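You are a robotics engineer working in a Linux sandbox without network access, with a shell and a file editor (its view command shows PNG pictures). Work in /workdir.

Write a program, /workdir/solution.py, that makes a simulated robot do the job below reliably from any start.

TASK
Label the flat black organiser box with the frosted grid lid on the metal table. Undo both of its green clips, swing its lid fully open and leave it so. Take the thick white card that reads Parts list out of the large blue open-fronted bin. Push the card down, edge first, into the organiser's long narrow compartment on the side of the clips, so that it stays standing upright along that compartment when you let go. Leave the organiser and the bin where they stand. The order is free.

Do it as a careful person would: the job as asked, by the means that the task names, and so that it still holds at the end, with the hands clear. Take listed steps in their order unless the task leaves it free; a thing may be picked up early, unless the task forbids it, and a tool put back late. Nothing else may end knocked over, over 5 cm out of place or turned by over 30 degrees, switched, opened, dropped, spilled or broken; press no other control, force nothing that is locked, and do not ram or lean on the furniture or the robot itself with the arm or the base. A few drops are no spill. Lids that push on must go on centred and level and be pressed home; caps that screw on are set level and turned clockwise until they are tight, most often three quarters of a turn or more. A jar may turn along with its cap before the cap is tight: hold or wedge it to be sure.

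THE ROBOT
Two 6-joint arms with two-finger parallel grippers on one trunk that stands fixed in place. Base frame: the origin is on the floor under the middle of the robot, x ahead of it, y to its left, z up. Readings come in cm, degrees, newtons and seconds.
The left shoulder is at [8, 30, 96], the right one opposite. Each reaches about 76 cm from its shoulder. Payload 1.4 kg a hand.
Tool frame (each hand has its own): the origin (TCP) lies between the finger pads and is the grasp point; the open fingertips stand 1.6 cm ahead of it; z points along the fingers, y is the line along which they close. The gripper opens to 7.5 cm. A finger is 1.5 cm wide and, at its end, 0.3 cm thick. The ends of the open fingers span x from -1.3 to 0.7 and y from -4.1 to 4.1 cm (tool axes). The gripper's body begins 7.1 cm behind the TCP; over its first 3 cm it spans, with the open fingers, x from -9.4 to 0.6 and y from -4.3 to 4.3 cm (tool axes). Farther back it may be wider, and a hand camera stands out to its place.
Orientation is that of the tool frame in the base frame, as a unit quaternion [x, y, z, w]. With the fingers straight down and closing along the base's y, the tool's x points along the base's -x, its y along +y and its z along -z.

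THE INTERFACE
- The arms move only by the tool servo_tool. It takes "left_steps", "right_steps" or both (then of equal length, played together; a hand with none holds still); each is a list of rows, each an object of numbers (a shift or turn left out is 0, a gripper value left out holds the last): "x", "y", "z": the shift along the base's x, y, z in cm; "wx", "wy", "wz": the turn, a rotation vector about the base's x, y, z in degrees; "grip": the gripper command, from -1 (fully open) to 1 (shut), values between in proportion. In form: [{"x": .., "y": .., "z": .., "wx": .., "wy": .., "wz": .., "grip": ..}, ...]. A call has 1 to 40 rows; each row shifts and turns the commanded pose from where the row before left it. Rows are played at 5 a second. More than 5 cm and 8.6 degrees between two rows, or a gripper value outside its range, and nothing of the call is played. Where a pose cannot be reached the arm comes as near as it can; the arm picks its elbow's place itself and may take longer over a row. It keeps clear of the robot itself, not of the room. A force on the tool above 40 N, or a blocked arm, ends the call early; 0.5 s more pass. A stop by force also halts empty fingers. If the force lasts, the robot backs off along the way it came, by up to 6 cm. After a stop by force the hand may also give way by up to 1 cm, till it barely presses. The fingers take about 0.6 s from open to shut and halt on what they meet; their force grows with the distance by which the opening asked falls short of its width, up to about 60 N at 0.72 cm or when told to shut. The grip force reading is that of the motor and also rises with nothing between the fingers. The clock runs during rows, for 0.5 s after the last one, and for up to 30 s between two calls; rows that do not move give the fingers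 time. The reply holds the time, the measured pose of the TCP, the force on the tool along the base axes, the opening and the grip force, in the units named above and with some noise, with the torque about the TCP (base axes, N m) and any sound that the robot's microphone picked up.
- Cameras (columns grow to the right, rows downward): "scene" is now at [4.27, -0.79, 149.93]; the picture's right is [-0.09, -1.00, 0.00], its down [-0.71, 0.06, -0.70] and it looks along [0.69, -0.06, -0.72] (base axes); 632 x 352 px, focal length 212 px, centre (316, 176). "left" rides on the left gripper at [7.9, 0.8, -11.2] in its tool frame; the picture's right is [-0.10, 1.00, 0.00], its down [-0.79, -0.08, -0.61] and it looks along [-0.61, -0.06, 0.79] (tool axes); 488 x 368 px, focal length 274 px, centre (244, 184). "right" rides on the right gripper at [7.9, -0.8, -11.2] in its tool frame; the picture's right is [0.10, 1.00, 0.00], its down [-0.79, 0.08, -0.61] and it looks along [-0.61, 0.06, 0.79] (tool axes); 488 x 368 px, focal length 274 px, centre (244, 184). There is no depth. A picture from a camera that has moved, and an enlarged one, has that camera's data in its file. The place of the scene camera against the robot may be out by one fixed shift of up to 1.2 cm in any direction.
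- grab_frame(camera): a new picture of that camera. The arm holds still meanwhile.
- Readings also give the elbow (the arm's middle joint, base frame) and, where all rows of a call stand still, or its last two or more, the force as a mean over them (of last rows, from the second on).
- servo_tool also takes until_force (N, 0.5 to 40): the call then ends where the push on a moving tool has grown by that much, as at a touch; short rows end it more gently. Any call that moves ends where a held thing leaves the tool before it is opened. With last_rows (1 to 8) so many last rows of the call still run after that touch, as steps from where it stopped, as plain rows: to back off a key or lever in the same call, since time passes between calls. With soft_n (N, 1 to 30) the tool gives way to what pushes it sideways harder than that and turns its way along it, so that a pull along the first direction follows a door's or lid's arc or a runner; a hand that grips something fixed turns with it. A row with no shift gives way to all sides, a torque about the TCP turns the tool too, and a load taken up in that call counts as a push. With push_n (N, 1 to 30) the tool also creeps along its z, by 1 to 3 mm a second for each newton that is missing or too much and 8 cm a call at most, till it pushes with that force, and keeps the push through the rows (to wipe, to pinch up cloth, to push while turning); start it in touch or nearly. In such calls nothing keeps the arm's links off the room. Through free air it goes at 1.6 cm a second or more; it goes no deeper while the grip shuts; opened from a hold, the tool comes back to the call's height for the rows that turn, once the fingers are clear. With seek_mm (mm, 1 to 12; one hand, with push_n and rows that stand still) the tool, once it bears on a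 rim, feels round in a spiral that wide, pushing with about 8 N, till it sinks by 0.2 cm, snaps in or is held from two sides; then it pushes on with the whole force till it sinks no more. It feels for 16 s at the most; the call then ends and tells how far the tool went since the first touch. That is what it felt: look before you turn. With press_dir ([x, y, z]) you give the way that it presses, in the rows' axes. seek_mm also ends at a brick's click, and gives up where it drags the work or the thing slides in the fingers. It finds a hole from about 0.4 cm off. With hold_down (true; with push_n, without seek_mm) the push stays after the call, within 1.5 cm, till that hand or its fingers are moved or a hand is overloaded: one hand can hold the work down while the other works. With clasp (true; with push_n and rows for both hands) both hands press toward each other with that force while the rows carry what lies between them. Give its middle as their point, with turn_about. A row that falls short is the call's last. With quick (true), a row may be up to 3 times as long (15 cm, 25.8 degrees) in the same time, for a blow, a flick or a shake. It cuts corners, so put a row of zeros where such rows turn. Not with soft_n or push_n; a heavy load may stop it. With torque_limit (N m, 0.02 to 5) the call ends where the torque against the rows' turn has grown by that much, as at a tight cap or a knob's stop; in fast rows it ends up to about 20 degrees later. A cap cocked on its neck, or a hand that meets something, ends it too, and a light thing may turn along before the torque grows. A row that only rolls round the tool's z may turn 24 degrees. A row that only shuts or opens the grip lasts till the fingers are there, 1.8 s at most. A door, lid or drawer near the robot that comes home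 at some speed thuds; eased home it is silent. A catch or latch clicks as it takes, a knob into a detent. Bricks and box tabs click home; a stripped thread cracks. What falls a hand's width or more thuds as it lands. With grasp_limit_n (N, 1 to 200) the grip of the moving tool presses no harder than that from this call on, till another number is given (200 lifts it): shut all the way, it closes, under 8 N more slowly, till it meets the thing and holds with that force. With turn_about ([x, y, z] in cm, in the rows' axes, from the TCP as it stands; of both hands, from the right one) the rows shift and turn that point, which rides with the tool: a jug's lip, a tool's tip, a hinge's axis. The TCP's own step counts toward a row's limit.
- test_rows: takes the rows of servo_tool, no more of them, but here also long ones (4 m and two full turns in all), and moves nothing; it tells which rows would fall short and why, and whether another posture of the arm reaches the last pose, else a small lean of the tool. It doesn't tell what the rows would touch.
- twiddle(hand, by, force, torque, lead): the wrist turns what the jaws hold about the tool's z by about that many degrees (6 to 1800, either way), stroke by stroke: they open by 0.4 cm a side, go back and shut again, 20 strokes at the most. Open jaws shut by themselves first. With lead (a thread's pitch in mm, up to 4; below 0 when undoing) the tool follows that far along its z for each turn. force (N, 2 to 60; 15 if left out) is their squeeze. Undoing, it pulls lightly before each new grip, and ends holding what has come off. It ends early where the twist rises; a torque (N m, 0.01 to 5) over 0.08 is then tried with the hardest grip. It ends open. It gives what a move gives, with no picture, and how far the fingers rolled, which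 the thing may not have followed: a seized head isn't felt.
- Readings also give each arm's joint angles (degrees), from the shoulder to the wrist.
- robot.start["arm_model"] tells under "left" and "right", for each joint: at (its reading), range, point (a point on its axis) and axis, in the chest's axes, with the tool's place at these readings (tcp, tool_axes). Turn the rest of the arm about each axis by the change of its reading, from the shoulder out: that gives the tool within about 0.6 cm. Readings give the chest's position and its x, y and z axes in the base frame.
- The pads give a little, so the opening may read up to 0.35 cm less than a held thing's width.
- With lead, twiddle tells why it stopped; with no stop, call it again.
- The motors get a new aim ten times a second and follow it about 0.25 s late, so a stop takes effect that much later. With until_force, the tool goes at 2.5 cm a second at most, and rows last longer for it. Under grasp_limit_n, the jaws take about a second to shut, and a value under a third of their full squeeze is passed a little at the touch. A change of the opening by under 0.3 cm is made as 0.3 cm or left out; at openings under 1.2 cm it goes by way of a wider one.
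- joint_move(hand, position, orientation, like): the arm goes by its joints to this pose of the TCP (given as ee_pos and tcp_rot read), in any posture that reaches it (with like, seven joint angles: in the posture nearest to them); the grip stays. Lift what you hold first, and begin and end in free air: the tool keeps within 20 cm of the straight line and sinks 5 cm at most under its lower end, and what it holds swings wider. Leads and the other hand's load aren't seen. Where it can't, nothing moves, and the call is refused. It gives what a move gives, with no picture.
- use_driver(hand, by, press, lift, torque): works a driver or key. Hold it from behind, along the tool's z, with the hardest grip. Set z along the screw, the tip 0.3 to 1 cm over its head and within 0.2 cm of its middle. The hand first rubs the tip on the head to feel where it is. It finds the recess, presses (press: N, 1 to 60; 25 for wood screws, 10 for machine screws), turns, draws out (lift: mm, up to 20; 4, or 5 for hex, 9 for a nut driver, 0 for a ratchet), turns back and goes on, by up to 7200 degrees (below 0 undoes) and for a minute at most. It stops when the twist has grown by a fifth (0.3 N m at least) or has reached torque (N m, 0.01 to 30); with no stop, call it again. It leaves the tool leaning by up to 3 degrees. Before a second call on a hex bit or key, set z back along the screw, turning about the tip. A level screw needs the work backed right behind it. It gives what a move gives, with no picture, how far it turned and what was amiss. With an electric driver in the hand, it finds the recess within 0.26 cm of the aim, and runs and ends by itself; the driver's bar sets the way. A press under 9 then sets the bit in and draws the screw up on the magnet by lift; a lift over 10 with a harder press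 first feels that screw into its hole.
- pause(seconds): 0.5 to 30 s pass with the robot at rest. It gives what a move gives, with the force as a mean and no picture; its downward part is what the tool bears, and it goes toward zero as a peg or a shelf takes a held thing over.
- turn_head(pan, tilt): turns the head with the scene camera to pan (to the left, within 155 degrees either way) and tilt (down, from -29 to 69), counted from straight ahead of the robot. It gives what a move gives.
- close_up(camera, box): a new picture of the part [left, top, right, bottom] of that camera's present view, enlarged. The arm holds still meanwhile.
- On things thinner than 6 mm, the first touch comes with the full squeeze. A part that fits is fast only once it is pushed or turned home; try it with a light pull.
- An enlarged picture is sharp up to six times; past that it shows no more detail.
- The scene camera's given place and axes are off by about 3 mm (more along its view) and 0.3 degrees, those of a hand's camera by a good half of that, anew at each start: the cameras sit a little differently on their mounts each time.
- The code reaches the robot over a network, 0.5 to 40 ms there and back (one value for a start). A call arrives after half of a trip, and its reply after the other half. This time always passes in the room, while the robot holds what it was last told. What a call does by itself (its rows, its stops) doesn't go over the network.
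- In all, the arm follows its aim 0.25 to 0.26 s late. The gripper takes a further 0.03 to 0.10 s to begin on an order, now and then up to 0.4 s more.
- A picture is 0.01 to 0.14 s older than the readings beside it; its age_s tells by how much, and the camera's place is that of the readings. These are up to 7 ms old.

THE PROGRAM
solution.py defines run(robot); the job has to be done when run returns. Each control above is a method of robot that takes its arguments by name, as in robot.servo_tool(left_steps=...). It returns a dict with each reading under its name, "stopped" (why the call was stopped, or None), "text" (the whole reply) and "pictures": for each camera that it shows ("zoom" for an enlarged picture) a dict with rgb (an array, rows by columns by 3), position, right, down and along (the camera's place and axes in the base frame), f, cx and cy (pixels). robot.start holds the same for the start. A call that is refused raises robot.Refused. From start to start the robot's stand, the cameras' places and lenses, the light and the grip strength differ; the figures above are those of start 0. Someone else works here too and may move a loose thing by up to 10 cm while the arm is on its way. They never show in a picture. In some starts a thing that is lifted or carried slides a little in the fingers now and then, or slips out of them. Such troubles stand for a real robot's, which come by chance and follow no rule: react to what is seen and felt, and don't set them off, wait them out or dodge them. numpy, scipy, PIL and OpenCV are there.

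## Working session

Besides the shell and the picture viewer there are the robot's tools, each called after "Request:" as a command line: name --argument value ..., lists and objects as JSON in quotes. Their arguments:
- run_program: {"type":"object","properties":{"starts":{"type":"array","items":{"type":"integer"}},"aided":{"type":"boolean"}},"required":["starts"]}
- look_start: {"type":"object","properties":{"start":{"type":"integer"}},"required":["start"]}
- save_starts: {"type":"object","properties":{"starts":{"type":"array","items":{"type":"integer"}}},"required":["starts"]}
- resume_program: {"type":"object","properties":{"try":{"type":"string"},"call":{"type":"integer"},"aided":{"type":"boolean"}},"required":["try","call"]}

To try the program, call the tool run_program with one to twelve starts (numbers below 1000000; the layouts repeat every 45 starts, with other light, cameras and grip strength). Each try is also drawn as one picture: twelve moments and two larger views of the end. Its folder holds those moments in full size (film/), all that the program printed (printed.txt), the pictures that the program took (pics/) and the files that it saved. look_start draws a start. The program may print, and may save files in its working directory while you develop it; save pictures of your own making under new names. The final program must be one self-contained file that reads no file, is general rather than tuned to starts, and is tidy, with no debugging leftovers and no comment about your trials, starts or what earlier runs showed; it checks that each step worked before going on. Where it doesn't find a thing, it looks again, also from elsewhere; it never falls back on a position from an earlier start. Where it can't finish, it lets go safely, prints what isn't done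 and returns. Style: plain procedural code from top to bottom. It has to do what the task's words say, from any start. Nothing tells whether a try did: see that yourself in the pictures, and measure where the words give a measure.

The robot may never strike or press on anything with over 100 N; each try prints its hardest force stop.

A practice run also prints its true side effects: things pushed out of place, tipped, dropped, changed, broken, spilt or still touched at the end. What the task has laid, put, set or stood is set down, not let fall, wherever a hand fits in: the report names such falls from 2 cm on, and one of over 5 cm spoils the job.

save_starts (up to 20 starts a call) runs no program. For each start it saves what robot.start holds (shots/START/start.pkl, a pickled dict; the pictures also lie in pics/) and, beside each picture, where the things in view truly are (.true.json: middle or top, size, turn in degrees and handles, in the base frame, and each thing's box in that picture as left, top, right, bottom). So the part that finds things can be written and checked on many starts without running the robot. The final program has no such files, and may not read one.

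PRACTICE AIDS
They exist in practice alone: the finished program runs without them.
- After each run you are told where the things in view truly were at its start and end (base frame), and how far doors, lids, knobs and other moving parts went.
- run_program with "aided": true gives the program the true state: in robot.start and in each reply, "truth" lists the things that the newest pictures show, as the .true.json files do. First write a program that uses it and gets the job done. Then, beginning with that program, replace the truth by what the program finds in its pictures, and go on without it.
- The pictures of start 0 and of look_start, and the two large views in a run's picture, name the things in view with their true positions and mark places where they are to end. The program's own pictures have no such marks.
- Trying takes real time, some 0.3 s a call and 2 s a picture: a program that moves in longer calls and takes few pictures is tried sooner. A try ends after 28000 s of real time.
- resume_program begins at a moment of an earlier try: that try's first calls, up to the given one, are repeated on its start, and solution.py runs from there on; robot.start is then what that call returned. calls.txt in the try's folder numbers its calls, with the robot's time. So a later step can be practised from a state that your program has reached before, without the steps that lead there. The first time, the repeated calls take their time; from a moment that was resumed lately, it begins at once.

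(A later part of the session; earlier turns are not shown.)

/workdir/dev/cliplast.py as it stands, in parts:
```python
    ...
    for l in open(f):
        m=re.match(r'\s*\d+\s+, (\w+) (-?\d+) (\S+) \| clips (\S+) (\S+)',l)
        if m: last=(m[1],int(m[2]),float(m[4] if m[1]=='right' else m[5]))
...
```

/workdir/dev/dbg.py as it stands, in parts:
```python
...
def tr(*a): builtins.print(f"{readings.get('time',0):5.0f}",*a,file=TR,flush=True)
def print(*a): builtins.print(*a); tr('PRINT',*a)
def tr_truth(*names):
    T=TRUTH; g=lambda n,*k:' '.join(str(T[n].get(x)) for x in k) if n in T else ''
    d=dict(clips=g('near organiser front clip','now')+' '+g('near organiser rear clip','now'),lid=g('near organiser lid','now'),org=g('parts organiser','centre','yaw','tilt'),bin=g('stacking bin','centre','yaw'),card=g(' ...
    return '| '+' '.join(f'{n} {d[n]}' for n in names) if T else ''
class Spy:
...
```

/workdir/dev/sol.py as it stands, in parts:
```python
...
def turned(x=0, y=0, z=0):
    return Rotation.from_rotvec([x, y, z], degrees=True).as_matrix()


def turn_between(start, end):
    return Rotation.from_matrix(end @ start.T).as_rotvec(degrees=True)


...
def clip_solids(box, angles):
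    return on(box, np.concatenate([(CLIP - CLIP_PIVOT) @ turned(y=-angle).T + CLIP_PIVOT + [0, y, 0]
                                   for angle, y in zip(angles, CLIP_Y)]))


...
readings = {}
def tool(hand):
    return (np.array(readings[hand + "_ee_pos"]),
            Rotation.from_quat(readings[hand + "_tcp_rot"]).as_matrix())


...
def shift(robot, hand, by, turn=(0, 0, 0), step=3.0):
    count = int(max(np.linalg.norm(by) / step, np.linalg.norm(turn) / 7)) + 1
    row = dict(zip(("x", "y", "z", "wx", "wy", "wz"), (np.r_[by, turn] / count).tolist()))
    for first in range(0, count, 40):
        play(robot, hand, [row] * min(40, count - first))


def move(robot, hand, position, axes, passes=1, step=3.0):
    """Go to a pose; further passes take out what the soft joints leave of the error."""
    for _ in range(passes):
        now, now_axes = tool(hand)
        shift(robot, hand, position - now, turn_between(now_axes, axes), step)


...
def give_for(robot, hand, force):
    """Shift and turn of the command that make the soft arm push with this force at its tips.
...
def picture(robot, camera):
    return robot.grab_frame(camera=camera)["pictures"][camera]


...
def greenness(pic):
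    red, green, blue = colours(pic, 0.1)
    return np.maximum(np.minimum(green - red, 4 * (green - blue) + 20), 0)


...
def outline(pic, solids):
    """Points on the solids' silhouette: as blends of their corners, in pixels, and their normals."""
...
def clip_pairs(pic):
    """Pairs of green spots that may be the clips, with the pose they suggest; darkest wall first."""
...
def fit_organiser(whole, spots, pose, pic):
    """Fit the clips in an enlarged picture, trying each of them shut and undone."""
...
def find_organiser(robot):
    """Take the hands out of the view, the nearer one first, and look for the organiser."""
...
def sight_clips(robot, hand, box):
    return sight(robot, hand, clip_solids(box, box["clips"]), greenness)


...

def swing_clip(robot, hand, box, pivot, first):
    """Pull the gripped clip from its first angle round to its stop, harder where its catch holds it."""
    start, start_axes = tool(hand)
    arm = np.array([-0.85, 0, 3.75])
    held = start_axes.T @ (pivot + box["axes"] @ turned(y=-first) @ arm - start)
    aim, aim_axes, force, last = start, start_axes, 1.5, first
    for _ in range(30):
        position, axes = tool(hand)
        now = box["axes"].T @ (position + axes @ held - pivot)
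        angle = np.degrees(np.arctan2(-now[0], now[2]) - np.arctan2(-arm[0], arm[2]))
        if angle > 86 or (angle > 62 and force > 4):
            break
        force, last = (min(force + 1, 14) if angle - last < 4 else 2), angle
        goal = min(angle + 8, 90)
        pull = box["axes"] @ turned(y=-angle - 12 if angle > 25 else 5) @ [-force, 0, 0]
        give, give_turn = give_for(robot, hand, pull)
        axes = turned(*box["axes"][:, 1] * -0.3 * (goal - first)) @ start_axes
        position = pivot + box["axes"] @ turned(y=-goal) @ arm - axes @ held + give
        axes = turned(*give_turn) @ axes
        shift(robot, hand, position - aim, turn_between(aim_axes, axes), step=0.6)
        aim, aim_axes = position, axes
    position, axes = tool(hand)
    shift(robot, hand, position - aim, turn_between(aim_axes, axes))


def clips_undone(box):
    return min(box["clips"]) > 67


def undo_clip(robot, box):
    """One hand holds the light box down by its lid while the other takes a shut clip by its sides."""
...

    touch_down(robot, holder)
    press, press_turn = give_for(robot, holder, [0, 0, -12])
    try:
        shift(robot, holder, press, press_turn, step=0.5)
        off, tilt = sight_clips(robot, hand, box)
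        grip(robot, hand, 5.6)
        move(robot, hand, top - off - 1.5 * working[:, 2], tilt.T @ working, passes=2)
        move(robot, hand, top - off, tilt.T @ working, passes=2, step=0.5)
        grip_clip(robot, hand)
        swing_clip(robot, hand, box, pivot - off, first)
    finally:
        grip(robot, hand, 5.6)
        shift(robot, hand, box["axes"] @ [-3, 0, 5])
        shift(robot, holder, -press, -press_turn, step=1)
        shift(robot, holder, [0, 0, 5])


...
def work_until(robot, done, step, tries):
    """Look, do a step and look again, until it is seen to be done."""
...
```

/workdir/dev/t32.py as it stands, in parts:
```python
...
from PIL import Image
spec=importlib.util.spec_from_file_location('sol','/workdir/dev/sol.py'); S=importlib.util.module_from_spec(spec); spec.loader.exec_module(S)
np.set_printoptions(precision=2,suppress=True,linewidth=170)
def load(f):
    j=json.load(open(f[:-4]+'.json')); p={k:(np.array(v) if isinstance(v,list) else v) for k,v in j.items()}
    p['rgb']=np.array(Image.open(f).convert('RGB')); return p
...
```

```bash
cd /workdir; for d in 056_start6610 057_start4408; do echo $d; grep -E " P |   ,|sight" runs/$d/trace.txt | sed -E 's/, 87.5\]//; s/\| clips//; s/ 75.0 org/ org/' | awk '/   ,/{printf "   a=%s F=%s\n",$4,$5; next}{print}' | tail -n +10 | paste -sd'\n' | awk '/a=/{a=$0;next}{print $0 a; a=""}' | cut -c1-170; done
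```

```text
056_start6610
   84 P l undo_clip  R [-11.59  -7.95   7.61] 7.5 [-1.7, -1.9, -0.5] Lz 92.95 11.1  0.0 org [49.0, -10.0 0.0 0
   84 sight right greenness [-0.22 -0.58 -0.38 -1.61  1.62 -0.58] 0.97
   85 P r grip       R [-11.57  -7.9    7.63] 5.6 [-2.1, -2.0, -0.9] Lz 92.94 9.9  0.0 org [49.0, -10.0 0.0 0
   86 P r move       R [-9.02 -7.26  7.73] 5.6 [-4.8, -0.6, -1.7] Lz 92.94 9.2  0.0 org [49.0, -10.0 0.0 0
   87 P r move       R [-8.91 -7.46  7.69] 5.6 [-2.1, -0.2, -1.0] Lz 92.94 10.0  0.0 org [49.0, -10.0 0.0 0
   88 P r move       R [-8.25 -7.39  6.79] 5.6 [-6.0, -0.6, 0.5] Lz 92.94 9.4  0.0 org [49.0, -10.0 0.0 0
   89 P r move       R [-8.24 -7.41  6.76] 5.6 [-5.9, -0.1, 4.9] Lz 92.93 9.3  0.0 org [49.0, -10.0 0.0 0
   91 P r grip       R [-8.18 -7.63  6.79] 3.98 [-4.9, 0.2, 4.9] Lz 92.93 9.5  -0.0 org [49.1, -10.0 0.0 0
   92 P r swing_clip R [-8.37 -7.46  6.88] 3.98 [1.6, 1.4, 7.0] Lz 92.93 10.7  0.4 org [49.1, -10.0 0.0 0   a=0 F=2.5
   93 P r swing_clip R [-8.47 -7.33  6.87] 3.98 [-0.4, 0.6, 7.0] Lz 92.93 10.7  0.9 org [49.1, -10.0 0.0 0   a=3 F=3.5
   94 P r swing_clip R [-8.55 -7.31  6.86] 3.98 [2.4, 1.1, 7.5] Lz 92.93 10.2  1.5 org [49.1, -10.0 0.0 0   a=4 F=4.5
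   95 P r swing_clip R [-8.59 -7.28  6.84] 3.98 [2.2, -0.6, 7.9] Lz 92.93 10.5  1.8 org [49.1, -10.0 0.0 0   a=5 F=5.5
   96 P r swing_clip R [-8.63 -7.21  6.81] 3.98 [2.6, -1.0, 7.9] Lz 92.93 9.1  2.1 org [49.1, -10.0 0.0 0   a=6 F=6.5
   97 P r swing_clip R [-8.73 -7.22  6.82] 3.98 [4.3, -0.5, 6.8] Lz 92.93 9.8  2.4 org [49.1, -10.0 0.0 0   a=6 F=7.5
   98 P r swing_clip R [-8.85 -7.19  6.8 ] 3.98 [6.1, -0.4, 7.1] Lz 92.93 9.6  3.2 org [49.1, -10.0 0.0 0   a=8 F=8.5
   99 P r swing_clip R [-9.25 -7.17  6.62] 4.0 [2.2, -1.9, 7.1] Lz 92.93 8.6  9.1 org [49.1, -10.0 0.0 0   a=9 F=9.5
  101 P r swing_clip R [-10.34  -7.54   5.67] 3.98 [-5.3, -2.8, 8.0] Lz 92.93 10.1  34.6 org [49.1, -10.0 0.0 0   a=16 F=2
  103 P r swing_clip R [-11.2   -7.56   3.82] 3.98 [-0.9, 0.5, 4.4] Lz 92.91 9.9  68.1 org [49.3, -9.9 1.0 0   a=36 F=2
  104 P r swing_clip R [-10.69  -7.64   3.29] 4.0 [-5.6, -2.3, 10.2] Lz 92.92 9.3  75.0 org [49.6, -9.7 2.0 0   a=67 F=2
  105 P r swing_clip R [-10.21  -7.5    3.24] 4.03 [-7.4, -4.3, 11.2] Lz 92.92 8.9  75.0 org [50.0, -9.5 4.0 0   a=75 F=2
  106 P r swing_clip R [-10.17  -7.44   3.08] 4.06 [-3.2, -2.7, 9.7] Lz 92.92 9.8  75.0 org [50.0, -9.5 4.0 0   a=75 F=3
  107 P r swing_clip R [-10.11  -7.49   2.79] 4.06 [-3.3, -1.8, 12.4] Lz 92.92 9.4  75.0 org [50.0, -9.5 4.0 0   a=79 F=4
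  108 P r swing_clip R [-10.07  -7.5    2.85] 4.06 [-4.6, -3.0, 9.4] Lz 92.92 10.1  75.0 org [50.0, -9.5 4.0 0   a=85 F=2
  109 P r swing_clip R [-10.04  -7.52   2.76] 4.06 [-5.8, -3.3, 10.0] Lz 92.92 10.4  75.0 org [50.0, -9.5 4.0 0   a=84 F=3
  110 P r swing_clip R [-9.23 -7.69  2.89] 4.09 [-7.3, -3.0, 6.1] Lz 92.95 9.5  75.0 org [50.4, -9.2 5.0 0
  111 P r grip       R [-9.37 -7.41  2.33] 5.6 [-3.1, 0.0, 0.5] Lz 92.95 9.2  75.0 org [50.4, -9.2 5.0 0
  112 P r undo_clip  R [-12.43  -7.45   6.45] 5.6 [2.4, -1.5, -3.0] Lz 92.95 8.9  75.0 org [50.4, -9.2 5.0 0
  114 P l undo_clip  R [-12.42  -7.44   6.47] 5.6 [1.5, -1.8, -2.2] Lz 93.23 4.7  75.0 org [50.4, -9.2 5.0 0
  115 P l undo_clip  R [-12.42  -7.43   6.48] 5.6 [1.0, 0.5, -2.6] Lz 97.98 -3.1  75.0 org [50.4, -9.2 5.0 0
057_start4408
   86 P l undo_clip  R [-11.26  -7.83   7.75] 7.49 [1.8, -0.6, 0.1] Lz 94.56 8.5  0.0 org [59.4, -10.3 -1.0 0
   86 sight right greenness [-0.51 -0.47  0.46 -3.71  1.64  2.6 ] 0.96
   88 P r grip       R [-11.22  -7.8    7.63] 5.6 [3.8, -0.3, 0.7] Lz 94.55 8.7  0.0 org [59.4, -10.3 -1.0 0
   88 P r move       R [-9.15 -7.44  6.8 ] 5.6 [-3.5, -0.2, 0.1] Lz 94.55 7.6  0.0 org [59.4, -10.3 -1.0 0
   89 P r move       R [-8.36 -7.34  7.09] 5.6 [-4.9, -1.4, -1.1] Lz 94.55 8.0  0.0 org [59.4, -10.3 -1.0 0
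   90 P r move       R [-7.88 -7.57  5.85] 5.6 [-8.1, -0.8, -0.2] Lz 94.55 8.1  0.0 org [59.4, -10.3 -1.0 0
   91 P r move       R [-7.89 -7.55  5.83] 5.6 [-4.1, 0.1, 2.3] Lz 94.55 8.0  0.0 org [59.4, -10.3 -1.0 0
   94 P r grip       R [-7.88 -7.82  5.82] 3.98 [-4.4, -0.9, 2.6] Lz 94.54 7.7  0.1 org [59.4, -10.2 -1.0 0
   95 P r swing_clip R [-8.15 -7.59  5.82] 4.0 [-0.7, -0.2, 3.3] Lz 94.55 9.3  2.5 org [59.4, -10.2 -1.0 0   a=0 F=2.5
   96 P r swing_clip R [-8.29 -7.55  5.82] 4.0 [3.8, 1.0, 4.7] Lz 94.55 7.8  3.9 org [59.4, -10.2 -1.0 0   a=4 F=3.5
   97 P r swing_clip R [-8.35 -7.52  5.81] 4.0 [5.2, 0.2, 5.0] Lz 94.55 7.7  4.6 org [59.4, -10.2 -1.0 0   a=6 F=4.5
   98 P r swing_clip R [-8.4  -7.49  5.76] 4.0 [0.4, -1.1, 2.5] Lz 94.55 7.5  4.9 org [59.4, -10.2 -1.0 0   a=7 F=5.5
   99 P r swing_clip R [-8.45 -7.49  5.75] 4.0 [6.7, 0.0, 5.2] Lz 94.55 7.8  5.2 org [59.4, -10.2 -1.0 0   a=8 F=6.5
  100 P r swing_clip R [-8.67 -7.48  5.66] 4.0 [1.6, -0.7, 1.9] Lz 94.55 7.9  6.7 org [59.4, -10.2 -2.0 0   a=8 F=7.5
  101 P r swing_clip R [-10.37  -7.48   4.64] 4.0 [3.8, -0.3, 2.2] Lz 94.56 6.4  35.9 org [59.4, -10.3 -2.0 0   a=12 F=8.5
  102 P r swing_clip R [-11.4   -7.59   2.45] 4.0 [1.9, 1.8, 3.0] Lz 94.55 8.4  74.4 org [59.4, -10.3 -1.0 0   a=40 F=2
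  103 P r swing_clip R [-10.61  -7.63   2.33] 4.0 [-5.2, -1.4, 7.9] Lz 94.54 7.1  75.0 org [59.9, -10.0 0.0 0   a=73 F=2
  104 P r swing_clip R [-10.54  -7.67   2.27] 4.0 [-4.6, -1.7, 10.2] Lz 94.54 6.8  75.0 org [59.9, -10.0 1.0 0   a=75 F=3
  105 P r swing_clip R [-10.45  -7.65   2.19] 4.0 [-8.6, -2.5, 10.9] Lz 94.53 7.9  75.0 org [60.0, -9.9 1.0 0   a=76 F=4
  106 P r swing_clip R [-10.37  -7.73   2.13] 4.0 [-7.2, -1.4, 13.9] Lz 94.53 7.9  75.0 org [60.0, -9.9 1.0 0   a=77 F=5
  107 P r swing_clip R [-10.21  -7.85   2.38] 4.0 [-9.4, -4.0, 5.0] Lz 94.54 8.0  75.0 org [60.1, -9.9 1.0 0
  108 P r grip       R [-10.3   -7.75   1.47] 5.6 [-3.9, -1.6, 1.3] Lz 94.56 7.8  75.0 org [60.1, -9.9 1.0 0
  109 P r undo_clip  R [-12.69  -7.42   6.79] 5.6 [4.5, 1.2, -0.7] Lz 94.56 7.4  75.0 org [60.1, -9.9 1.0 0
  111 P l undo_clip  R [-12.8   -7.49   6.62] 5.6 [2.7, 0.0, 0.2] Lz 94.94 1.6  75.0 org [60.1, -9.9 1.0 0
  112 P l undo_clip  R [-12.81  -7.49   6.62] 5.6 [2.6, 0.2, -1.1] Lz 98.66 -3.4  75.0 org [60.1, -9.9 1.0 0
```

```bash
cd /workdir; python3 - <<'EOF'
s=open('dev/sol.py').read()
old=s[s.index('def swing_clip('):s.index('def clips_undone')]
new='''def swing_clip(robot, hand, box, pivot, first, aim):
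    """Pull the gripped clip from its first angle round to its stop, harder where its catch holds it.

    The aim is the place that the hand was last sent to.
    """
    start, start_axes = tool(hand)
    arm = np.array([-0.85, 0, 3.75])
    held = start_axes.T @ (pivot + box["axes"] @ turned(y=-first) @ arm - start)
    aim_axes, force, last = start_axes, 1.5, first
    for _ in range(30):
        position, axes = tool(hand)
        now = box["axes"].T @ (position + axes @ held - pivot)
        angle = np.degrees(np.arctan2(-now[0], now[2]) - np.arctan2(-arm[0], arm[2]))
        if angle > 84 or (angle > 62 and force > 3):
            break
        force, last = (min(force + 1, 14) if angle - last < 4 else 2), angle
        goal = min(angle + 8, 80)
        pull = box["axes"] @ turned(y=-angle - 12 if angle > 25 else 5) @ [-force, 0, 0]
        give, give_turn = give_for(robot, hand, pull)
        axes = turned(*box["axes"][:, 1] * -0.3 * (goal - first)) @ start_axes
        position = pivot + box["axes"] @ turned(y=-goal) @ arm - axes @ held + give
        axes = turned(*give_turn) @ axes
        shift(robot, hand, position - aim, turn_between(aim_axes, axes), step=0.6)
        aim, aim_axes = position, axes
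    position, axes = tool(hand)
    shift(robot, hand, position - aim, turn_between(aim_axes, axes))


'''
s=s.replace(old,new)
s=s.replace("move(robot, hand, top - off, tilt.T @ working, passes=2, step=0.5)","move(robot, hand, top - off, tilt.T @ working, step=0.5)")
s=s.replace("swing_clip(robot, hand, box, pivot - off, first)","swing_clip(robot, hand, box, pivot - off, first, top - off)")
open('dev/sol.py','w').write(s)
EOF
cat > dev/t34.py <<'EOF'

def run(robot):
    robot=Spy(robot); readings.update(robot.start)
    work_until(robot, clips_undone, undo_clip, tries=7)
    tr('END',tr_truth('org','clips'))
EOF
cat dev/sol.py dev/dbg.py dev/t34.py > solution.py
cat > dev/sumc.sh <<'EOF'
#!/bin/bash
for d in /workdir/runs/$1; do t=$d/trace.txt; printf "%s: " $(basename $d)
grep -E '   ,' $t | awk '{if($3!=h||$4+0<l-20){if(h)printf "F%s->%s; ",m,l;h=$3;m=0;printf "%s ",h}; if($5+0>m&&$4+0<40)m=$5+0; l=$4+0} END{printf "F%s->%s  ",m,l}'
grep find_org $t | sed -E 's/.*\| org \[([-0-9.]+), ([-0-9.]+), 87.5\] ([-0-9.]+) 0 clips ([-0-9.]+) ([-0-9.]+).*/\1 \2 \3 \4 \5/' | awk 'NR==1{x=$1;y=$2;next}{printf "(%.1f %.1f %d|%d %d) ",$1-x,$2-y,$3,$4,$5}END{print ""}'
grep -E 'NOTE|JUMP|PRINT' $t | grep -v 'heard: click$' | grep -v 'The clips are undone' | cut -c1-160
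done
EOF
chmod +x dev/sumc.sh; dev/sumc.sh '05[03]_*'
```

```text
050_start47: left F6->78; right F5.5->83  (0.1 -0.1 0|0 75) (0.3 0.0 0|75 75) (0.3 0.0 0|75 75) (0.3 0.0 1|75 75) (0.3 0.0 1|75 75) (0.3 0.0 1|75 75) (0.3 0.0 1|75 75) 
  166 NOTE ['move_card'] stopped in row 6 (left hand): the held thing left the tool; the commanded pose is now the measured one
  173 PRINT Looking again: the left hand was stopped: stopped in row 6 (left hand): the held thing left the tool; the commanded pose is now the measured one
050_start52: left F6->75; right F7.5->83  (0.1 -0.1 0|0 75) (0.6 0.2 1|75 75) (0.6 0.2 1|75 75) (0.7 0.2 2|75 75) (0.7 0.2 2|75 75) (0.7 0.2 2|75 75) 
050_start57: left F5->84; right F6->86  (0.1 0.0 0|0 75) (0.1 0.0 0|75 75) (0.1 0.0 0|75 75) (0.2 0.0 0|75 75) (0.2 0.0 0|75 75) (0.2 0.0 0|75 75) 
050_start70: right F6.5->85; left F5->85  (0.8 0.3 0|75 0) (0.8 0.3 0|75 75) (0.8 0.3 0|75 75) (1.4 0.3 1|75 75) (1.4 0.3 1|75 75) (1.4 0.3 1|75 75) 
050_start83: left F4->82; right F3->83  (0.1 -0.1 0|0 75) (0.2 0.0 0|75 75) (0.2 0.0 0|75 75) (0.3 0.0 0|75 75) (0.3 0.0 0|75 75) (0.3 0.0 0|75 75) 
050_start89: right F5.5->86; left F5->85  (0.3 0.0 1|75 0) (0.3 0.0 1|75 75) (0.3 0.0 1|75 75) (0.3 0.0 1|75 75) (0.3 0.0 1|75 75) (0.3 0.0 1|75 75) 
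053_start0: left F5->84; right F5->86  (0.0 0.0 0|0 75) (0.1 0.1 0|75 75) (0.1 0.1 0|75 75) (0.2 0.0 1|75 75) (0.2 0.0 1|75 75) (0.2 0.0 1|75 75) (0.2 0.0 1|75 75) (0.2 0.0 1|75 75) 
  193 PRINT Looking again: forced
  239 PRINT Looking again: forced
053_start1: left F3->84; right F4.5->85  (0.0 0.0 0|0 75) (0.4 0.3 1|75 75) (0.4 0.3 1|75 75) (0.4 0.2 1|75 75) (0.4 0.2 1|75 75) (0.4 0.2 1|75 75) (0.4 0.2 1|75 75) (0.4 0.2 1|75 75) 
  192 PRINT Looking again: forced
  241 PRINT Looking again: forced
053_start3: right F7->86; left F5->86  (0.4 0.2 1|75 0) (0.4 0.2 1|75 75) (0.4 0.2 1|75 75) (0.9 0.2 2|75 75) (0.9 0.2 2|75 75) (0.9 0.2 2|75 75) (0.9 0.2 2|75 75) (0.9 0.2 2|75 75) 
  197 PRINT Looking again: forced
  245 PRINT Looking again: forced
```

Request:
run_program --starts '[4408,6610,96,101,104,70,91,98]' --aided true

```text
start 4408: the program ran to its end; ended at 158 s after 128 calls; force stops 0; side effects: none; picture: runs/058_start4408/film.png
truly, at the start (base frame, cm): near organiser front clip middle [50.7, -18.0, 89.3], turned to 0.0 degrees (shut 0.0, open 75.0); near organiser rear clip middle [50.7, -2.0, 89.3], turned to 0.0 degrees (shut 0.0, open 75.0); near organiser lid middle [58.6, -10.0, 90.4], turned to -0.0 degrees (shut 0.0, open 105.0); parts manual middle [61.0, 13.9, 93.6], turned -90.0 degrees; near organiser compartment top [55.3, -10.0, 85.4], turned 0.0 degrees; stacking bin middle [61.1, 22.0, 91.2], turned -90.0 degrees; parts organiser middle [59.0, -10.0, 87.5], turned 0.0 degrees; front pull cord middle [78.7, -17.5, 86.1]; cabinet latch middle [47.6, 59.7, 59.5], turned to -0.0 degrees (shut 0.0, open 90.0); control cabinet door middle [48.0, 37.1, 47.0], turned to 0.0 degrees (shut 0.0, open 115.0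); round flask middle [81.8, 39.5, 91.8], turned -90.0 degrees
truly, at the end (base frame, cm): near organiser front clip middle [49.7, -18.1, 87.0], turned to 75.0 degrees (shut 0.0, open 75.0); near organiser rear clip middle [49.4, -2.1, 87.1], turned to 73.2 degrees (shut 0.0, open 75.0); near organiser lid middle [59.0, -10.0, 90.4], turned to -0.0 degrees (shut 0.0, open 105.0); parts manual middle [61.0, 13.9, 93.6], turned -90.0 degrees; near organiser compartment top [55.7, -10.0, 85.4], turned 1.0 degrees; stacking bin middle [61.1, 22.0, 91.2], turned -90.0 degrees
truly, parts that move: near organiser front clip turns from 0 (shut) to 75 (open) degrees: 0 at the start, 0 to 75 on the way, 75 at the end; near organiser rear clip turns from 0 (shut) to 75 (open) degrees: 0 at the start, 0 to 75 on the way, 73.2 at the end; near organiser lid turns from 0 (shut) to 105 (open) degrees: -0 at the start, -0 to -0 on the way, -0 at the end; cabinet latch turns from 0 (shut) to 90 (open) degrees: -0 at the start, -0 to -0 on the way, -0 at the end; control cabinet door turns from 0 (shut) to 115 (open) degrees: 0 at the start, 0 to 0 on the way, 0 at the end; waffle iron lid turns from 0 (shut) to 100 (open) degrees: -0 at the start, -0 to -0 on the way, -0 at the end; browning dial turns from 0 (shut) to 240 (open) degrees: 0 at the start, 0 to 0 on the way, 0 at the end

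start 6610: the program ran to its end; ended at 114 s after 96 calls; force stops 0; side effects: none; picture: runs/058_start6610/film.png
truly, at the start (base frame, cm): near organiser front clip middle [40.7, -18.0, 89.3], turned to 0.0 degrees (shut 0.0, open 75.0); near organiser rear clip middle [40.7, -2.0, 89.3], turned to 0.0 degrees (shut 0.0, open 75.0); near organiser lid middle [48.6, -10.0, 90.4], turned to -0.0 degrees (shut 0.0, open 105.0); parts manual middle [51.0, 13.9, 93.6], turned -90.0 degrees; parts organiser middle [49.0, -10.0, 87.5], turned 0.0 degrees; stacking bin middle [51.0, 22.0, 91.2], turned -90.0 degrees; front pull cord middle [68.7, -17.5, 86.1]; lid pull block middle [73.5, -16.2, 86.8], turned -90.0 degrees; rear pull cord middle [75.5, -16.0, 86.2]; waffle iron lid middle [79.5, -34.6, 92.5], turned to -0.0 degrees (shut 0.0, open 100.0); waffle iron middle [79.9, -34.6, 87.7], turned -90.0 degrees; browning dial middle [80.5, -34.6, 95.4], turned to 0.0 degrees (shut 0.0, open 240.0); cabinet latch middle [37.6, 59.7, 59.5], turned to -0.0 degrees (shut 0.0, open 90.0); round flask middle [71.8, 39.5, 91.8], turned -90.0 degrees; control cabinet door middle [38.0, 37.1, 47.0], turned to 0.0 degrees (shut 0.0, open 115.0); paper towel middle [82.8, -34.0, 85.0], its own corners [[65.8, -23.0, 85.0], [65.8, -45.0, 85.0], [99.8, -45.0, 85.0], [99.8, -23.0, 85.0]], 100% lying open
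truly, at the end (base frame, cm): near organiser front clip middle [39.7, -18.1, 87.0], turned to 75.0 degrees (shut 0.0, open 75.0); near organiser rear clip middle [39.3, -2.1, 87.0], turned to 75.0 degrees (shut 0.0, open 75.0); near organiser lid middle [48.9, -9.9, 90.4], turned to -0.0 degrees (shut 0.0, open 105.0); parts manual middle [51.0, 13.9, 93.6], turned -90.0 degrees; near organiser compartment top [45.6, -9.9, 85.4], turned 1.0 degrees; stacking bin middle [51.0, 22.0, 91.2], turned -90.0 degrees; parts organiser middle [49.3, -9.8, 87.5], turned 1.0 degrees
truly, parts that move: near organiser front clip turns from 0 (shut) to 75 (open) degrees: 0 at the start, 0 to 75 on the way, 75 at the end; near organiser rear clip turns from 0 (shut) to 75 (open) degrees: 0 at the start, 0 to 75 on the way, 75 at the end; near organiser lid turns from 0 (shut) to 105 (open) degrees: -0 at the start, -0 to -0 on the way, -0 at the end; waffle iron lid turns from 0 (shut) to 100 (open) degrees: -0 at the start, -0 to -0 on the way, -0 at the end; browning dial turns from 0 (shut) to 240 (open) degrees: 0 at the start, 0 to 0 on the way, 0 at the end; cabinet latch turns from 0 (shut) to 90 (open) degrees: -0 at the start, -0 to -0 on the way, -0 at the end; control cabinet door turns from 0 (shut) to 115 (open) degrees: 0 at the start, 0 to 0 on the way, 0 at the end

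start 96: the program ran to its end; ended at 117 s after 102 calls; force stops 0; side effects: none; picture: runs/058_start96/film.png
truly, at the start (base frame, cm): near organiser front clip middle [45.7, -23.0, 89.3], turned to 0.0 degrees (shut 0.0, open 75.0); near organiser rear clip middle [45.7, -7.0, 89.3], turned to 0.0 degrees (shut 0.0, open 75.0); near organiser lid middle [53.6, -15.0, 90.4], turned to -0.0 degrees (shut 0.0, open 105.0); parts manual middle [56.0, 8.9, 93.6], turned -90.0 degrees; parts organiser middle [54.0, -15.0, 87.5], turned 0.0 degrees; stacking bin middle [56.0, 17.0, 91.2], turned -90.0 degrees; front pull cord middle [73.7, -22.5, 86.1]; cabinet latch middle [42.6, 54.7, 59.5], turned to -0.0 degrees (shut 0.0, open 90.0); lid pull block middle [78.5, -21.2, 86.8], turned -90.0 degrees; rear pull cord middle [80.5, -21.0, 86.2]; control cabinet door middle [43.0, 32.1, 47.0], turned to 0.0 degrees (shut 0.0, open 115.0)
truly, at the end (base frame, cm): near organiser front clip middle [44.3, -22.9, 87.0], turned to 75.0 degrees (shut 0.0, open 75.0); near organiser rear clip middle [44.7, -6.9, 87.0], turned to 75.0 degrees (shut 0.0, open 75.0); near organiser lid middle [53.9, -15.1, 90.4], turned to -0.0 degrees (shut 0.0, open 105.0); parts manual middle [56.0, 8.9, 93.6], turned -90.0 degrees; near organiser compartment top [50.6, -15.0, 85.4], turned -1.0 degrees; stacking bin middle [56.0, 17.0, 91.2], turned -90.0 degrees; parts organiser middle [54.3, -15.1, 87.5], turned -1.0 degrees
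truly, parts that move: near organiser front clip turns from 0 (shut) to 75 (open) degrees: 0 at the start, 0 to 75 on the way, 75 at the end; near organiser rear clip turns from 0 (shut) to 75 (open) degrees: 0 at the start, 0 to 75 on the way, 75 at the end; near organiser lid turns from 0 (shut) to 105 (open) degrees: -0 at the start, -0 to -0 on the way, -0 at the end; cabinet latch turns from 0 (shut) to 90 (open) degrees: -0 at the start, -0 to -0 on the way, -0 at the end; control cabinet door turns from 0 (shut) to 115 (open) degrees: 0 at the start, 0 to 0 on the way, 0 at the end; waffle iron lid turns from 0 (shut) to 100 (open) degrees: -0 at the start, -0 to -0 on the way, -0 at the end; browning dial turns from 0 (shut) to 240 (open) degrees: 0 at the start, 0 to 0 on the way, 0 at the end

start 101: the program ran to its end; ended at 114 s after 96 calls; force stops 0; side effects: none; picture: runs/058_start101/film.png
truly, at the start (base frame, cm): near organiser front clip middle [45.7, -23.0, 89.3], turned to 0.0 degrees (shut 0.0, open 75.0); near organiser rear clip middle [45.7, -7.0, 89.3], turned to 0.0 degrees (shut 0.0, open 75.0); near organiser lid middle [53.6, -15.0, 90.4], turned to -0.0 degrees (shut 0.0, open 105.0); parts manual middle [56.0, 8.9, 93.6], turned -90.0 degrees; parts organiser middle [54.0, -15.0, 87.5], turned 0.0 degrees; stacking bin middle [56.0, 17.0, 91.2], turned -90.0 degrees; front pull cord middle [73.7, -22.5, 86.1]; lid pull block middle [78.5, -21.2, 86.8], turned -90.0 degrees; cabinet latch middle [42.6, 54.7, 59.5], turned to -0.0 degrees (shut 0.0, open 90.0); rear pull cord middle [80.5, -21.0, 86.2]; control cabinet door middle [43.0, 32.1, 47.0], turned to 0.0 degrees (shut 0.0, open 115.0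)
truly, at the end (base frame, cm): near organiser front clip middle [44.4, -23.0, 87.0], turned to 75.0 degrees (shut 0.0, open 75.0); near organiser rear clip middle [44.3, -7.0, 87.0], turned to 75.0 degrees (shut 0.0, open 75.0); near organiser lid middle [53.7, -14.9, 90.4], turned to -0.0 degrees (shut 0.0, open 105.0); parts manual middle [56.0, 8.9, 93.6], turned -90.0 degrees; near organiser compartment top [50.5, -14.9, 85.4], turned 0.0 degrees; stacking bin middle [56.0, 17.0, 91.2], turned -90.0 degrees; parts organiser middle [54.1, -14.9, 87.5], turned 0.0 degrees
truly, parts that move: near organiser front clip turns from 0 (shut) to 75 (open) degrees: 0 at the start, 0 to 75 on the way, 75 at the end; near organiser rear clip turns from 0 (shut) to 75 (open) degrees: 0 at the start, 0 to 75 on the way, 75 at the end; near organiser lid turns from 0 (shut) to 105 (open) degrees: -0 at the start, -0 to -0 on the way, -0 at the end; cabinet latch turns from 0 (shut) to 90 (open) degrees: -0 at the start, -0 to -0 on the way, -0 at the end; control cabinet door turns from 0 (shut) to 115 (open) degrees: 0 at the start, 0 to 0 on the way, 0 at the end; waffle iron lid turns from 0 (shut) to 100 (open) degrees: -0 at the start, -0 to -0 on the way, -0 at the end; browning dial turns from 0 (shut) to 240 (open) degrees: 0 at the start, 0 to 0 on the way, 0 at the end

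start 104: the program ran to its end; ended at 151 s after 126 calls; force stops 0; side effects: none; picture: runs/058_start104/film.png
truly, at the start (base frame, cm): near organiser front clip middle [40.7, -18.0, 89.3], turned to 0.0 degrees (shut 0.0, open 75.0); near organiser rear clip middle [40.7, -2.0, 89.3], turned to 0.0 degrees (shut 0.0, open 75.0); near organiser lid middle [48.6, -10.0, 90.4], turned to -0.0 degrees (shut 0.0, open 105.0); parts manual middle [51.0, 13.9, 93.6], turned -90.0 degrees; parts organiser middle [49.0, -10.0, 87.5], turned 0.0 degrees; stacking bin middle [51.1, 22.0, 91.2], turned -90.0 degrees; front pull cord middle [68.7, -17.5, 86.1]; lid pull block middle [73.5, -16.2, 86.8], turned -90.0 degrees; rear pull cord middle [75.5, -16.0, 86.2]; waffle iron lid middle [79.5, -34.6, 92.5], turned to -0.0 degrees (shut 0.0, open 100.0); waffle iron middle [79.9, -34.6, 87.7], turned -90.0 degrees; browning dial middle [80.5, -34.6, 95.4], turned to 0.0 degrees (shut 0.0, open 240.0); cabinet latch middle [37.6, 59.7, 59.5], turned to -0.0 degrees (shut 0.0, open 90.0); round flask middle [71.8, 39.5, 91.8], turned -90.0 degrees; control cabinet door middle [38.0, 37.1, 47.0], turned to 0.0 degrees (shut 0.0, open 115.0); paper towel middle [82.8, -34.0, 85.0], its own corners [[65.8, -23.0, 85.0], [65.8, -45.0, 85.0], [99.8, -45.0, 85.0], [99.8, -23.0, 85.0]], 100% lying open
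truly, at the end (base frame, cm): near organiser front clip middle [39.5, -18.0, 87.0], turned to 75.0 degrees (shut 0.0, open 75.0); near organiser rear clip middle [39.3, -2.0, 87.0], turned to 75.0 degrees (shut 0.0, open 75.0); near organiser lid middle [48.8, -9.9, 90.4], turned to -0.0 degrees (shut 0.0, open 105.0); parts manual middle [51.0, 13.9, 93.6], turned -90.0 degrees; near organiser compartment top [45.5, -9.9, 85.4], turned 1.0 degrees; stacking bin middle [51.1, 22.0, 91.2], turned -90.0 degrees; parts organiser middle [49.2, -9.9, 87.5], turned 1.0 degrees
truly, parts that move: near organiser front clip turns from 0 (shut) to 75 (open) degrees: 0 at the start, 0 to 75 on the way, 75 at the end; near organiser rear clip turns from 0 (shut) to 75 (open) degrees: 0 at the start, 0 to 75 on the way, 75 at the end; near organiser lid turns from 0 (shut) to 105 (open) degrees: -0 at the start, -0 to -0 on the way, -0 at the end; waffle iron lid turns from 0 (shut) to 100 (open) degrees: -0 at the start, -0 to -0 on the way, -0 at the end; browning dial turns from 0 (shut) to 240 (open) degrees: 0 at the start, 0 to 0 on the way, 0 at the end; cabinet latch turns from 0 (shut) to 90 (open) degrees: -0 at the start, -0 to -0 on the way, -0 at the end; control cabinet door turns from 0 (shut) to 115 (open) degrees: 0 at the start, 0 to 0 on the way, 0 at the end
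Looking again: the right hand was stopped: stopped in row 1 (right hand): the held thing left the tool; the commanded pose is now the measured one

start 70: the program ran to its end; ended at 118 s after 101 calls; force stops 0; side effects: none; picture: runs/058_start70/film.png
truly, at the start (base frame, cm): near organiser front clip middle [40.7, -13.0, 89.3], turned to 0.0 degrees (shut 0.0, open 75.0); near organiser rear clip middle [40.7, 3.0, 89.3], turned to 0.0 degrees (shut 0.0, open 75.0); near organiser lid middle [48.6, -5.0, 90.4], turned to -0.0 degrees (shut 0.0, open 105.0); parts manual middle [51.0, 18.9, 93.6], turned -90.0 degrees; stacking bin middle [51.0, 27.0, 91.2], turned -90.0 degrees; parts organiser middle [49.0, -5.0, 87.5], turned 0.0 degrees; front pull cord middle [68.7, -12.5, 86.1]; lid pull block middle [73.5, -11.2, 86.8], turned -90.0 degrees; waffle iron lid middle [79.5, -29.6, 92.5], turned to -0.0 degrees (shut 0.0, open 100.0); waffle iron middle [79.9, -29.6, 87.7], turned -90.0 degrees; rear pull cord middle [75.5, -11.0, 86.2]; browning dial middle [80.5, -29.6, 95.4], turned to 0.0 degrees (shut 0.0, open 240.0); paper towel middle [82.8, -29.0, 85.0], its own corners [[65.8, -18.0, 85.0], [65.8, -40.0, 85.0], [99.8, -40.0, 85.0], [99.8, -18.0, 85.0]], 100% lying open; round flask middle [71.8, 44.5, 91.8], turned -90.0 degrees; control cabinet door middle [38.0, 42.1, 47.0], turned to 0.0 degrees (shut 0.0, open 115.0)
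truly, at the end (base frame, cm): near organiser front clip middle [39.3, -13.0, 87.0], turned to 75.0 degrees (shut 0.0, open 75.0); near organiser rear clip middle [39.2, 3.0, 87.0], turned to 75.0 degrees (shut 0.0, open 75.0); near organiser lid middle [48.7, -5.0, 90.4], turned to -0.0 degrees (shut 0.0, open 105.0); parts manual middle [51.0, 18.9, 93.6], turned -90.0 degrees; near organiser compartment top [45.4, -5.0, 85.4], turned 0.0 degrees; stacking bin middle [51.0, 27.0, 91.2], turned -90.0 degrees; parts organiser middle [49.1, -5.0, 87.5], turned 0.0 degrees
truly, parts that move: near organiser front clip turns from 0 (shut) to 75 (open) degrees: 0 at the start, 0 to 75 on the way, 75 at the end; near organiser rear clip turns from 0 (shut) to 75 (open) degrees: 0 at the start, 0 to 75 on the way, 75 at the end; near organiser lid turns from 0 (shut) to 105 (open) degrees: -0 at the start, -0 to -0 on the way, -0 at the end; waffle iron lid turns from 0 (shut) to 100 (open) degrees: -0 at the start, -0 to -0 on the way, -0 at the end; browning dial turns from 0 (shut) to 240 (open) degrees: 0 at the start, 0 to 0 on the way, 0 at the end; control cabinet door turns from 0 (shut) to 115 (open) degrees: 0 at the start, 0 to 0 on the way, 0 at the end

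start 91: the program ran to its end; ended at 119 s after 98 calls; force stops 0; side effects: none; picture: runs/058_start91/film.png
truly, at the start (base frame, cm): near organiser front clip middle [45.7, -23.0, 89.3], turned to 0.0 degrees (shut 0.0, open 75.0); near organiser rear clip middle [45.7, -7.0, 89.3], turned to 0.0 degrees (shut 0.0, open 75.0); near organiser lid middle [53.6, -15.0, 90.4], turned to -0.0 degrees (shut 0.0, open 105.0); parts manual middle [56.0, 8.9, 93.6], turned -90.0 degrees; parts organiser middle [54.0, -15.0, 87.5], turned 0.0 degrees; stacking bin middle [56.0, 17.0, 91.2], turned -90.0 degrees; front pull cord middle [73.7, -22.5, 86.1]; lid pull block middle [78.5, -21.2, 86.8], turned -90.0 degrees; cabinet latch middle [42.6, 54.7, 59.5], turned to -0.0 degrees (shut 0.0, open 90.0); rear pull cord middle [80.5, -21.0, 86.2]; control cabinet door middle [43.0, 32.1, 47.0], turned to 0.0 degrees (shut 0.0, open 115.0)
truly, at the end (base frame, cm): near organiser front clip middle [44.7, -23.1, 87.0], turned to 75.0 degrees (shut 0.0, open 75.0); near organiser rear clip middle [44.3, -7.1, 87.0], turned to 75.0 degrees (shut 0.0, open 75.0); near organiser lid middle [54.0, -14.8, 90.4], turned to -0.0 degrees (shut 0.0, open 105.0); parts manual middle [56.0, 8.9, 93.6], turned -90.0 degrees; near organiser compartment top [50.7, -14.9, 85.4], turned 2.0 degrees; parts organiser middle [54.4, -14.8, 87.5], turned 2.0 degrees; stacking bin middle [56.0, 17.0, 91.2], turned -90.0 degrees
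truly, parts that move: near organiser front clip turns from 0 (shut) to 75 (open) degrees: 0 at the start, 0 to 75 on the way, 75 at the end; near organiser rear clip turns from 0 (shut) to 75 (open) degrees: 0 at the start, 0 to 75 on the way, 75 at the end; near organiser lid turns from 0 (shut) to 105 (open) degrees: -0 at the start, -0 to -0 on the way, -0 at the end; cabinet latch turns from 0 (shut) to 90 (open) degrees: -0 at the start, -0 to -0 on the way, -0 at the end; control cabinet door turns from 0 (shut) to 115 (open) degrees: 0 at the start, 0 to 0 on the way, 0 at the end; waffle iron lid turns from 0 (shut) to 100 (open) degrees: -0 at the start, -0 to -0 on the way, -0 at the end; browning dial turns from 0 (shut) to 240 (open) degrees: 0 at the start, 0 to 0 on the way, 0 at the end

start 98: the program crashed; ended at 330 s after 251 calls; force stops 0; side effects: none; picture: runs/058_start98/film.png
truly, at the start (base frame, cm): near organiser front clip middle [50.7, -18.0, 89.3], turned to 0.0 degrees (shut 0.0, open 75.0); near organiser rear clip middle [50.7, -2.0, 89.3], turned to 0.0 degrees (shut 0.0, open 75.0); near organiser lid middle [58.6, -10.0, 90.4], turned to -0.0 degrees (shut 0.0, open 105.0); parts manual middle [61.0, 13.9, 93.6], turned -90.0 degrees; stacking bin middle [61.0, 22.0, 91.2], turned -90.0 degrees; parts organiser middle [59.0, -10.0, 87.5], turned 0.0 degrees; front pull cord middle [78.7, -17.5, 86.1]; cabinet latch middle [47.6, 59.7, 59.5], turned to -0.0 degrees (shut 0.0, open 90.0); control cabinet door middle [48.0, 37.1, 47.0], turned to 0.0 degrees (shut 0.0, open 115.0); round flask middle [81.8, 39.5, 91.8], turned -90.0 degrees
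truly, at the end (base frame, cm): near organiser front clip middle [49.5, -18.3, 88.0], turned to 48.8 degrees (shut 0.0, open 75.0); near organiser rear clip middle [49.2, -2.3, 87.0], turned to 75.0 degrees (shut 0.0, open 75.0); near organiser lid middle [58.7, -10.1, 90.4], turned to -0.0 degrees (shut 0.0, open 105.0); parts manual middle [61.0, 13.9, 93.6], turned -90.0 degrees; near organiser compartment top [55.4, -10.2, 85.4], turned 1.0 degrees; stacking bin middle [61.0, 22.0, 91.2], turned -90.0 degrees
truly, parts that move: near organiser front clip turns from 0 (shut) to 75 (open) degrees: 0 at the start, 0 to 48.8 on the way, 48.8 at the end; near organiser rear clip turns from 0 (shut) to 75 (open) degrees: 0 at the start, 0 to 75 on the way, 75 at the end; near organiser lid turns from 0 (shut) to 105 (open) degrees: -0 at the start, -0 to -0 on the way, -0 at the end; cabinet latch turns from 0 (shut) to 90 (open) degrees: -0 at the start, -0 to -0 on the way, -0 at the end; control cabinet door turns from 0 (shut) to 115 (open) degrees: 0 at the start, 0 to 0 on the way, 0 at the end; waffle iron lid turns from 0 (shut) to 100 (open) degrees: -0 at the start, -0 to -0 on the way, -0 at the end; browning dial turns from 0 (shut) to 240 (open) degrees: 0 at the start, 0 to 0 on the way, 0 at the end
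Looking again: the right hand was stopped: stopped in row 3 (right hand): the held thing left the tool; the commanded pose is now the measured one
Looking again: the fingers missed the clip
Looking again: the fingers missed the clip
Looking again: the fingers missed the clip
Looking again: the fingers missed the clip
Looking again: the fingers missed the clip
Traceback (most recent call last):
  File "solution.py", line 864, in run
    work_until(robot, clips_undone, undo_clip, tries=7)
    ~~~~~~~~~~^^^^^^^^^^^^^^^^^^^^^^^^^^^^^^^^^^^^^^^^^
  File "solution.py", line 779, in work_until
    raise RuntimeError("no tries are left")
RuntimeError: no tries are left
```

```bash
cd /workdir; dev/sumc.sh '058_*'
```

```text
058_start101: left F7->78; right F6.5->77  (0.0 0.0 0|0 75) (0.1 0.1 0|75 75) 
058_start104: left F5->78; right F5->79  (0.0 0.0 0|0 75) (0.0 0.0 0|0 75) (0.2 0.1 1|75 75) 
   86 NOTE ['swing_clip'] stopped in row 1 (right hand): the held thing left the tool; the commanded pose is now the measured one
   91 PRINT Looking again: the right hand was stopped: stopped in row 1 (right hand): the held thing left the tool; the commanded pose is now the measured one
058_start4408: left F6->44; right F6.5->75; left F0->67  (0.0 0.0 0|0 69) (0.4 0.1 1|75 70) (0.4 0.0 1|75 73) 
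058_start6610: right F6.5->72; left F6->76  (0.3 0.2 1|75 0) (0.3 0.2 1|75 75) 
058_start70: left F6->83; right F5.5->77  (0.0 0.0 0|0 75) (0.1 0.0 0|75 75) 
058_start91: right F7.5->76; left F5->79  (0.3 0.2 2|75 0) (0.4 0.2 2|75 75) 
058_start96: left F6->77; right F5.5->82  (0.3 -0.1 -1|0 75) (0.3 -0.1 -1|75 75) 
058_start98: left F5->80; right F3->28  (0.0 0.0 0|0 75) (0.0 0.0 0|43 75) (0.0 0.0 0|44 75) (0.0 0.0 0|44 75) (0.0 0.0 0|44 75) (0.1 -0.1 0|48 75) (0.1 -0.1 1|48 75) 
   91 NOTE ['swing_clip'] stopped in row 3 (right hand): the held thing left the tool; the commanded pose is now the measured one
   98 PRINT Looking again: the right hand was stopped: stopped in row 3 (right hand): the held thing left the tool; the commanded pose is now the measured one
  142 PRINT Looking again: the fingers missed the clip
  187 PRINT Looking again: the fingers missed the clip
  231 PRINT Looking again: the fingers missed the clip
  276 PRINT Looking again: the fingers missed the clip
  320 PRINT Looking again: the fingers missed the clip
```

```bash
cd /workdir; grep -E "sight|find_org|   , right" runs/058_start98/trace.txt | sed -n 4,22p | cut -c1-150; grep -n close_up runs/058_start98/calls.txt | sed -n 2,4p; cat > dev/t35.py <<'EOF'

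_play=play
def play(robot,hand,rows,**o):
    _play(robot,hand,rows,**o)
    by=[f.function for f in inspect.stack(0)[1:6]]
    if 'undo_clip' in by and 'touch_down' not in by and hand=='right':
        box=BOX[0]; p,a=tool('right')
        tr('P',[b for b in by if b not in('shift','w')][0][:10].ljust(10),box['axes'].T@(p+a@[0,0,1.6]-box['origin']),readings['right_finger_gap'],readings['right_force'],tr_truth('clips'))
BOX=[None]
_gc=grip_clip
def grip_clip(robot,hand):
    picture(robot,hand)
    try: _gc(robot,hand)
    finally: picture(robot,hand)
def run(robot):
    robot=Spy(robot); readings.update(robot.start)
    box=BOX[0]=find_organiser(robot)
    try: undo_clip(robot,box)
    except RuntimeError as e: print(e)
    find_organiser(robot)
EOF
cat dev/sol.py dev/dbg.py dev/t35.py > solution.py
```

```text
   60 find_organiser [ 59.27 -10.14  84.73] 0.2 [-0.52 73.87] | org [59.0, -10.0, 87.5] 0.0 0 clips 0.0 75.0 lid -0.0
   73 sight right greenness [ 0.32 -0.33  0.66  3.03 -3.89  6.43] 0.67
   82 sight right greenness [ 0.27 -0.34  0.71  3.37 -3.44  6.54] 0.66
   88    , right -1 2.5 | clips -0.0 75.0 org [59.0, -10.0, 87.5] 0.0 0 [-2.0, -0.1, 0.5]
   89    , right 5 2 | clips 2.1 75.0 org [59.0, -10.0, 87.5] 0.0 0 [4.6, 1.3, 0.0]
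   90    , right 7 3 | clips 3.9 75.0 org [59.0, -10.0, 87.5] 0.0 0 [7.2, 2.0, 0.2]
   91    , right 28 2 | clips 21.8 75.0 org [59.0, -10.0, 87.5] 0.0 0 [5.0, 1.7, 0.3]
  107 find_organiser [59.18 -9.88 85.12] 1.4 [48.85 74.16] | org [59.0, -10.0, 87.5] 0.0 0 clips 43.8 75.0 lid -0.0
  119 sight right greenness [-0.63 -0.47  0.93  4.94 -7.72  8.28] 0.51
  129 sight right greenness [-0.54 -0.41  0.89  4.89 -7.51  8.2 ] 0.48
  152 find_organiser [59.13 -9.88 85.14] 1.3 [48.82 73.93] | org [59.0, -10.0, 87.5] 0.0 0 clips 44.1 75.0 lid -0.0
  164 sight right greenness [-0.5  -0.42  0.93  4.94 -7.12  8.21] 0.47
  174 sight right greenness [ 0.65 -0.35  1.05  5.73  3.36  6.85] 0.7
  196 find_organiser [59.14 -9.89 85.14] 1.3 [49.1  73.85] | org [59.0, -10.0, 87.5] 0.0 0 clips 44.4 75.0 lid -0.0
  208 sight right greenness [ 0.37 -0.62  1.26  6.88  2.4   8.21] 0.67
  218 sight right greenness [ 0.52 -0.58  1.16  7.49  2.82  6.43] 0.7
  241 find_organiser [59.18 -9.94 85.08] 1.1 [49.13 74.4 ] | org [59.0, -10.0, 87.5] 0.0 0 clips 44.7 75.0 lid -0.0
  252 sight right greenness [-0.38 -0.43  0.9   4.98 -6.62  8.46] 0.51
  263 sight right greenness [-0.38 -0.41  0.88  5.07 -6.67  8.53] 0.48
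50:50 60.0 s close_up
86:86 107.2 s close_up
119:119 151.7 s close_up
```

```bash
cd /workdir; cat > dev/t36.py <<'EOF'
import sys,pickle,importlib.util,numpy as np,cv2
from PIL import Image
spec=importlib.util.spec_from_file_location('sol','/workdir/dev/sol.py'); S=importlib.util.module_from_spec(spec); spec.loader.exec_module(S)
np.set_printoptions(precision=2,suppress=True,linewidth=170)
L=pickle.load(open('runs/058_start98/log.pkl','rb'))
box=None; ims=[]
for i,e in enumerate(L):
    if e['cam']=='scene': whole=e['pic']
    if e['cam']=='zoom':
        spots,pose=S.clip_pairs(whole)[0]; box=S.fit_organiser(whole,spots,pose,e['pic'])
    if e['cam']=='right' and 'sight' in e['by'] and e['r']['time'] and (80<e['r']['time']<85 or 125<e['r']['time']<132):
        S.readings.update(e['r']); pic=e['pic']; S.picture=lambda r,c:pic
        off,tilt=S.sight_clips(None,'right',box); tcp=S.tool('right')[0]
        sol=(S.clip_solids(box,box['clips'])-tcp-off)@tilt+tcp
        im=cv2.resize(pic['rgb'],None,fx=2,fy=2,interpolation=cv2.INTER_CUBIC).copy()
        g=cv2.resize(np.clip(S.greenness(pic)*3,0,255).astype(np.uint8),None,fx=2,fy=2); g=np.dstack([g]*3).copy()
        for p in S.outline(pic,sol)[1]:
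            for t in (im,g): cv2.circle(t,tuple(np.round(p*2+0.5).astype(int)),1,(255,0,0),-1)
        ims.append(np.hstack([im[80:400,200:],g[80:400,200:]]))
Image.fromarray(np.vstack(ims)).save('tmp/m.png')
EOF
python3 dev/t36.py
```

```text
Traceback (most recent call last):
  File "/workdir/dev/t36.py", line 5, in <module>
    L=pickle.load(open('runs/058_start98/log.pkl','rb'))
                  ~~~~^^^^^^^^^^^^^^^^^^^^^^^^^^^^^^^^^
FileNotFoundError: [Errno 2] No such file or directory: 'runs/058_start98/log.pkl'
```

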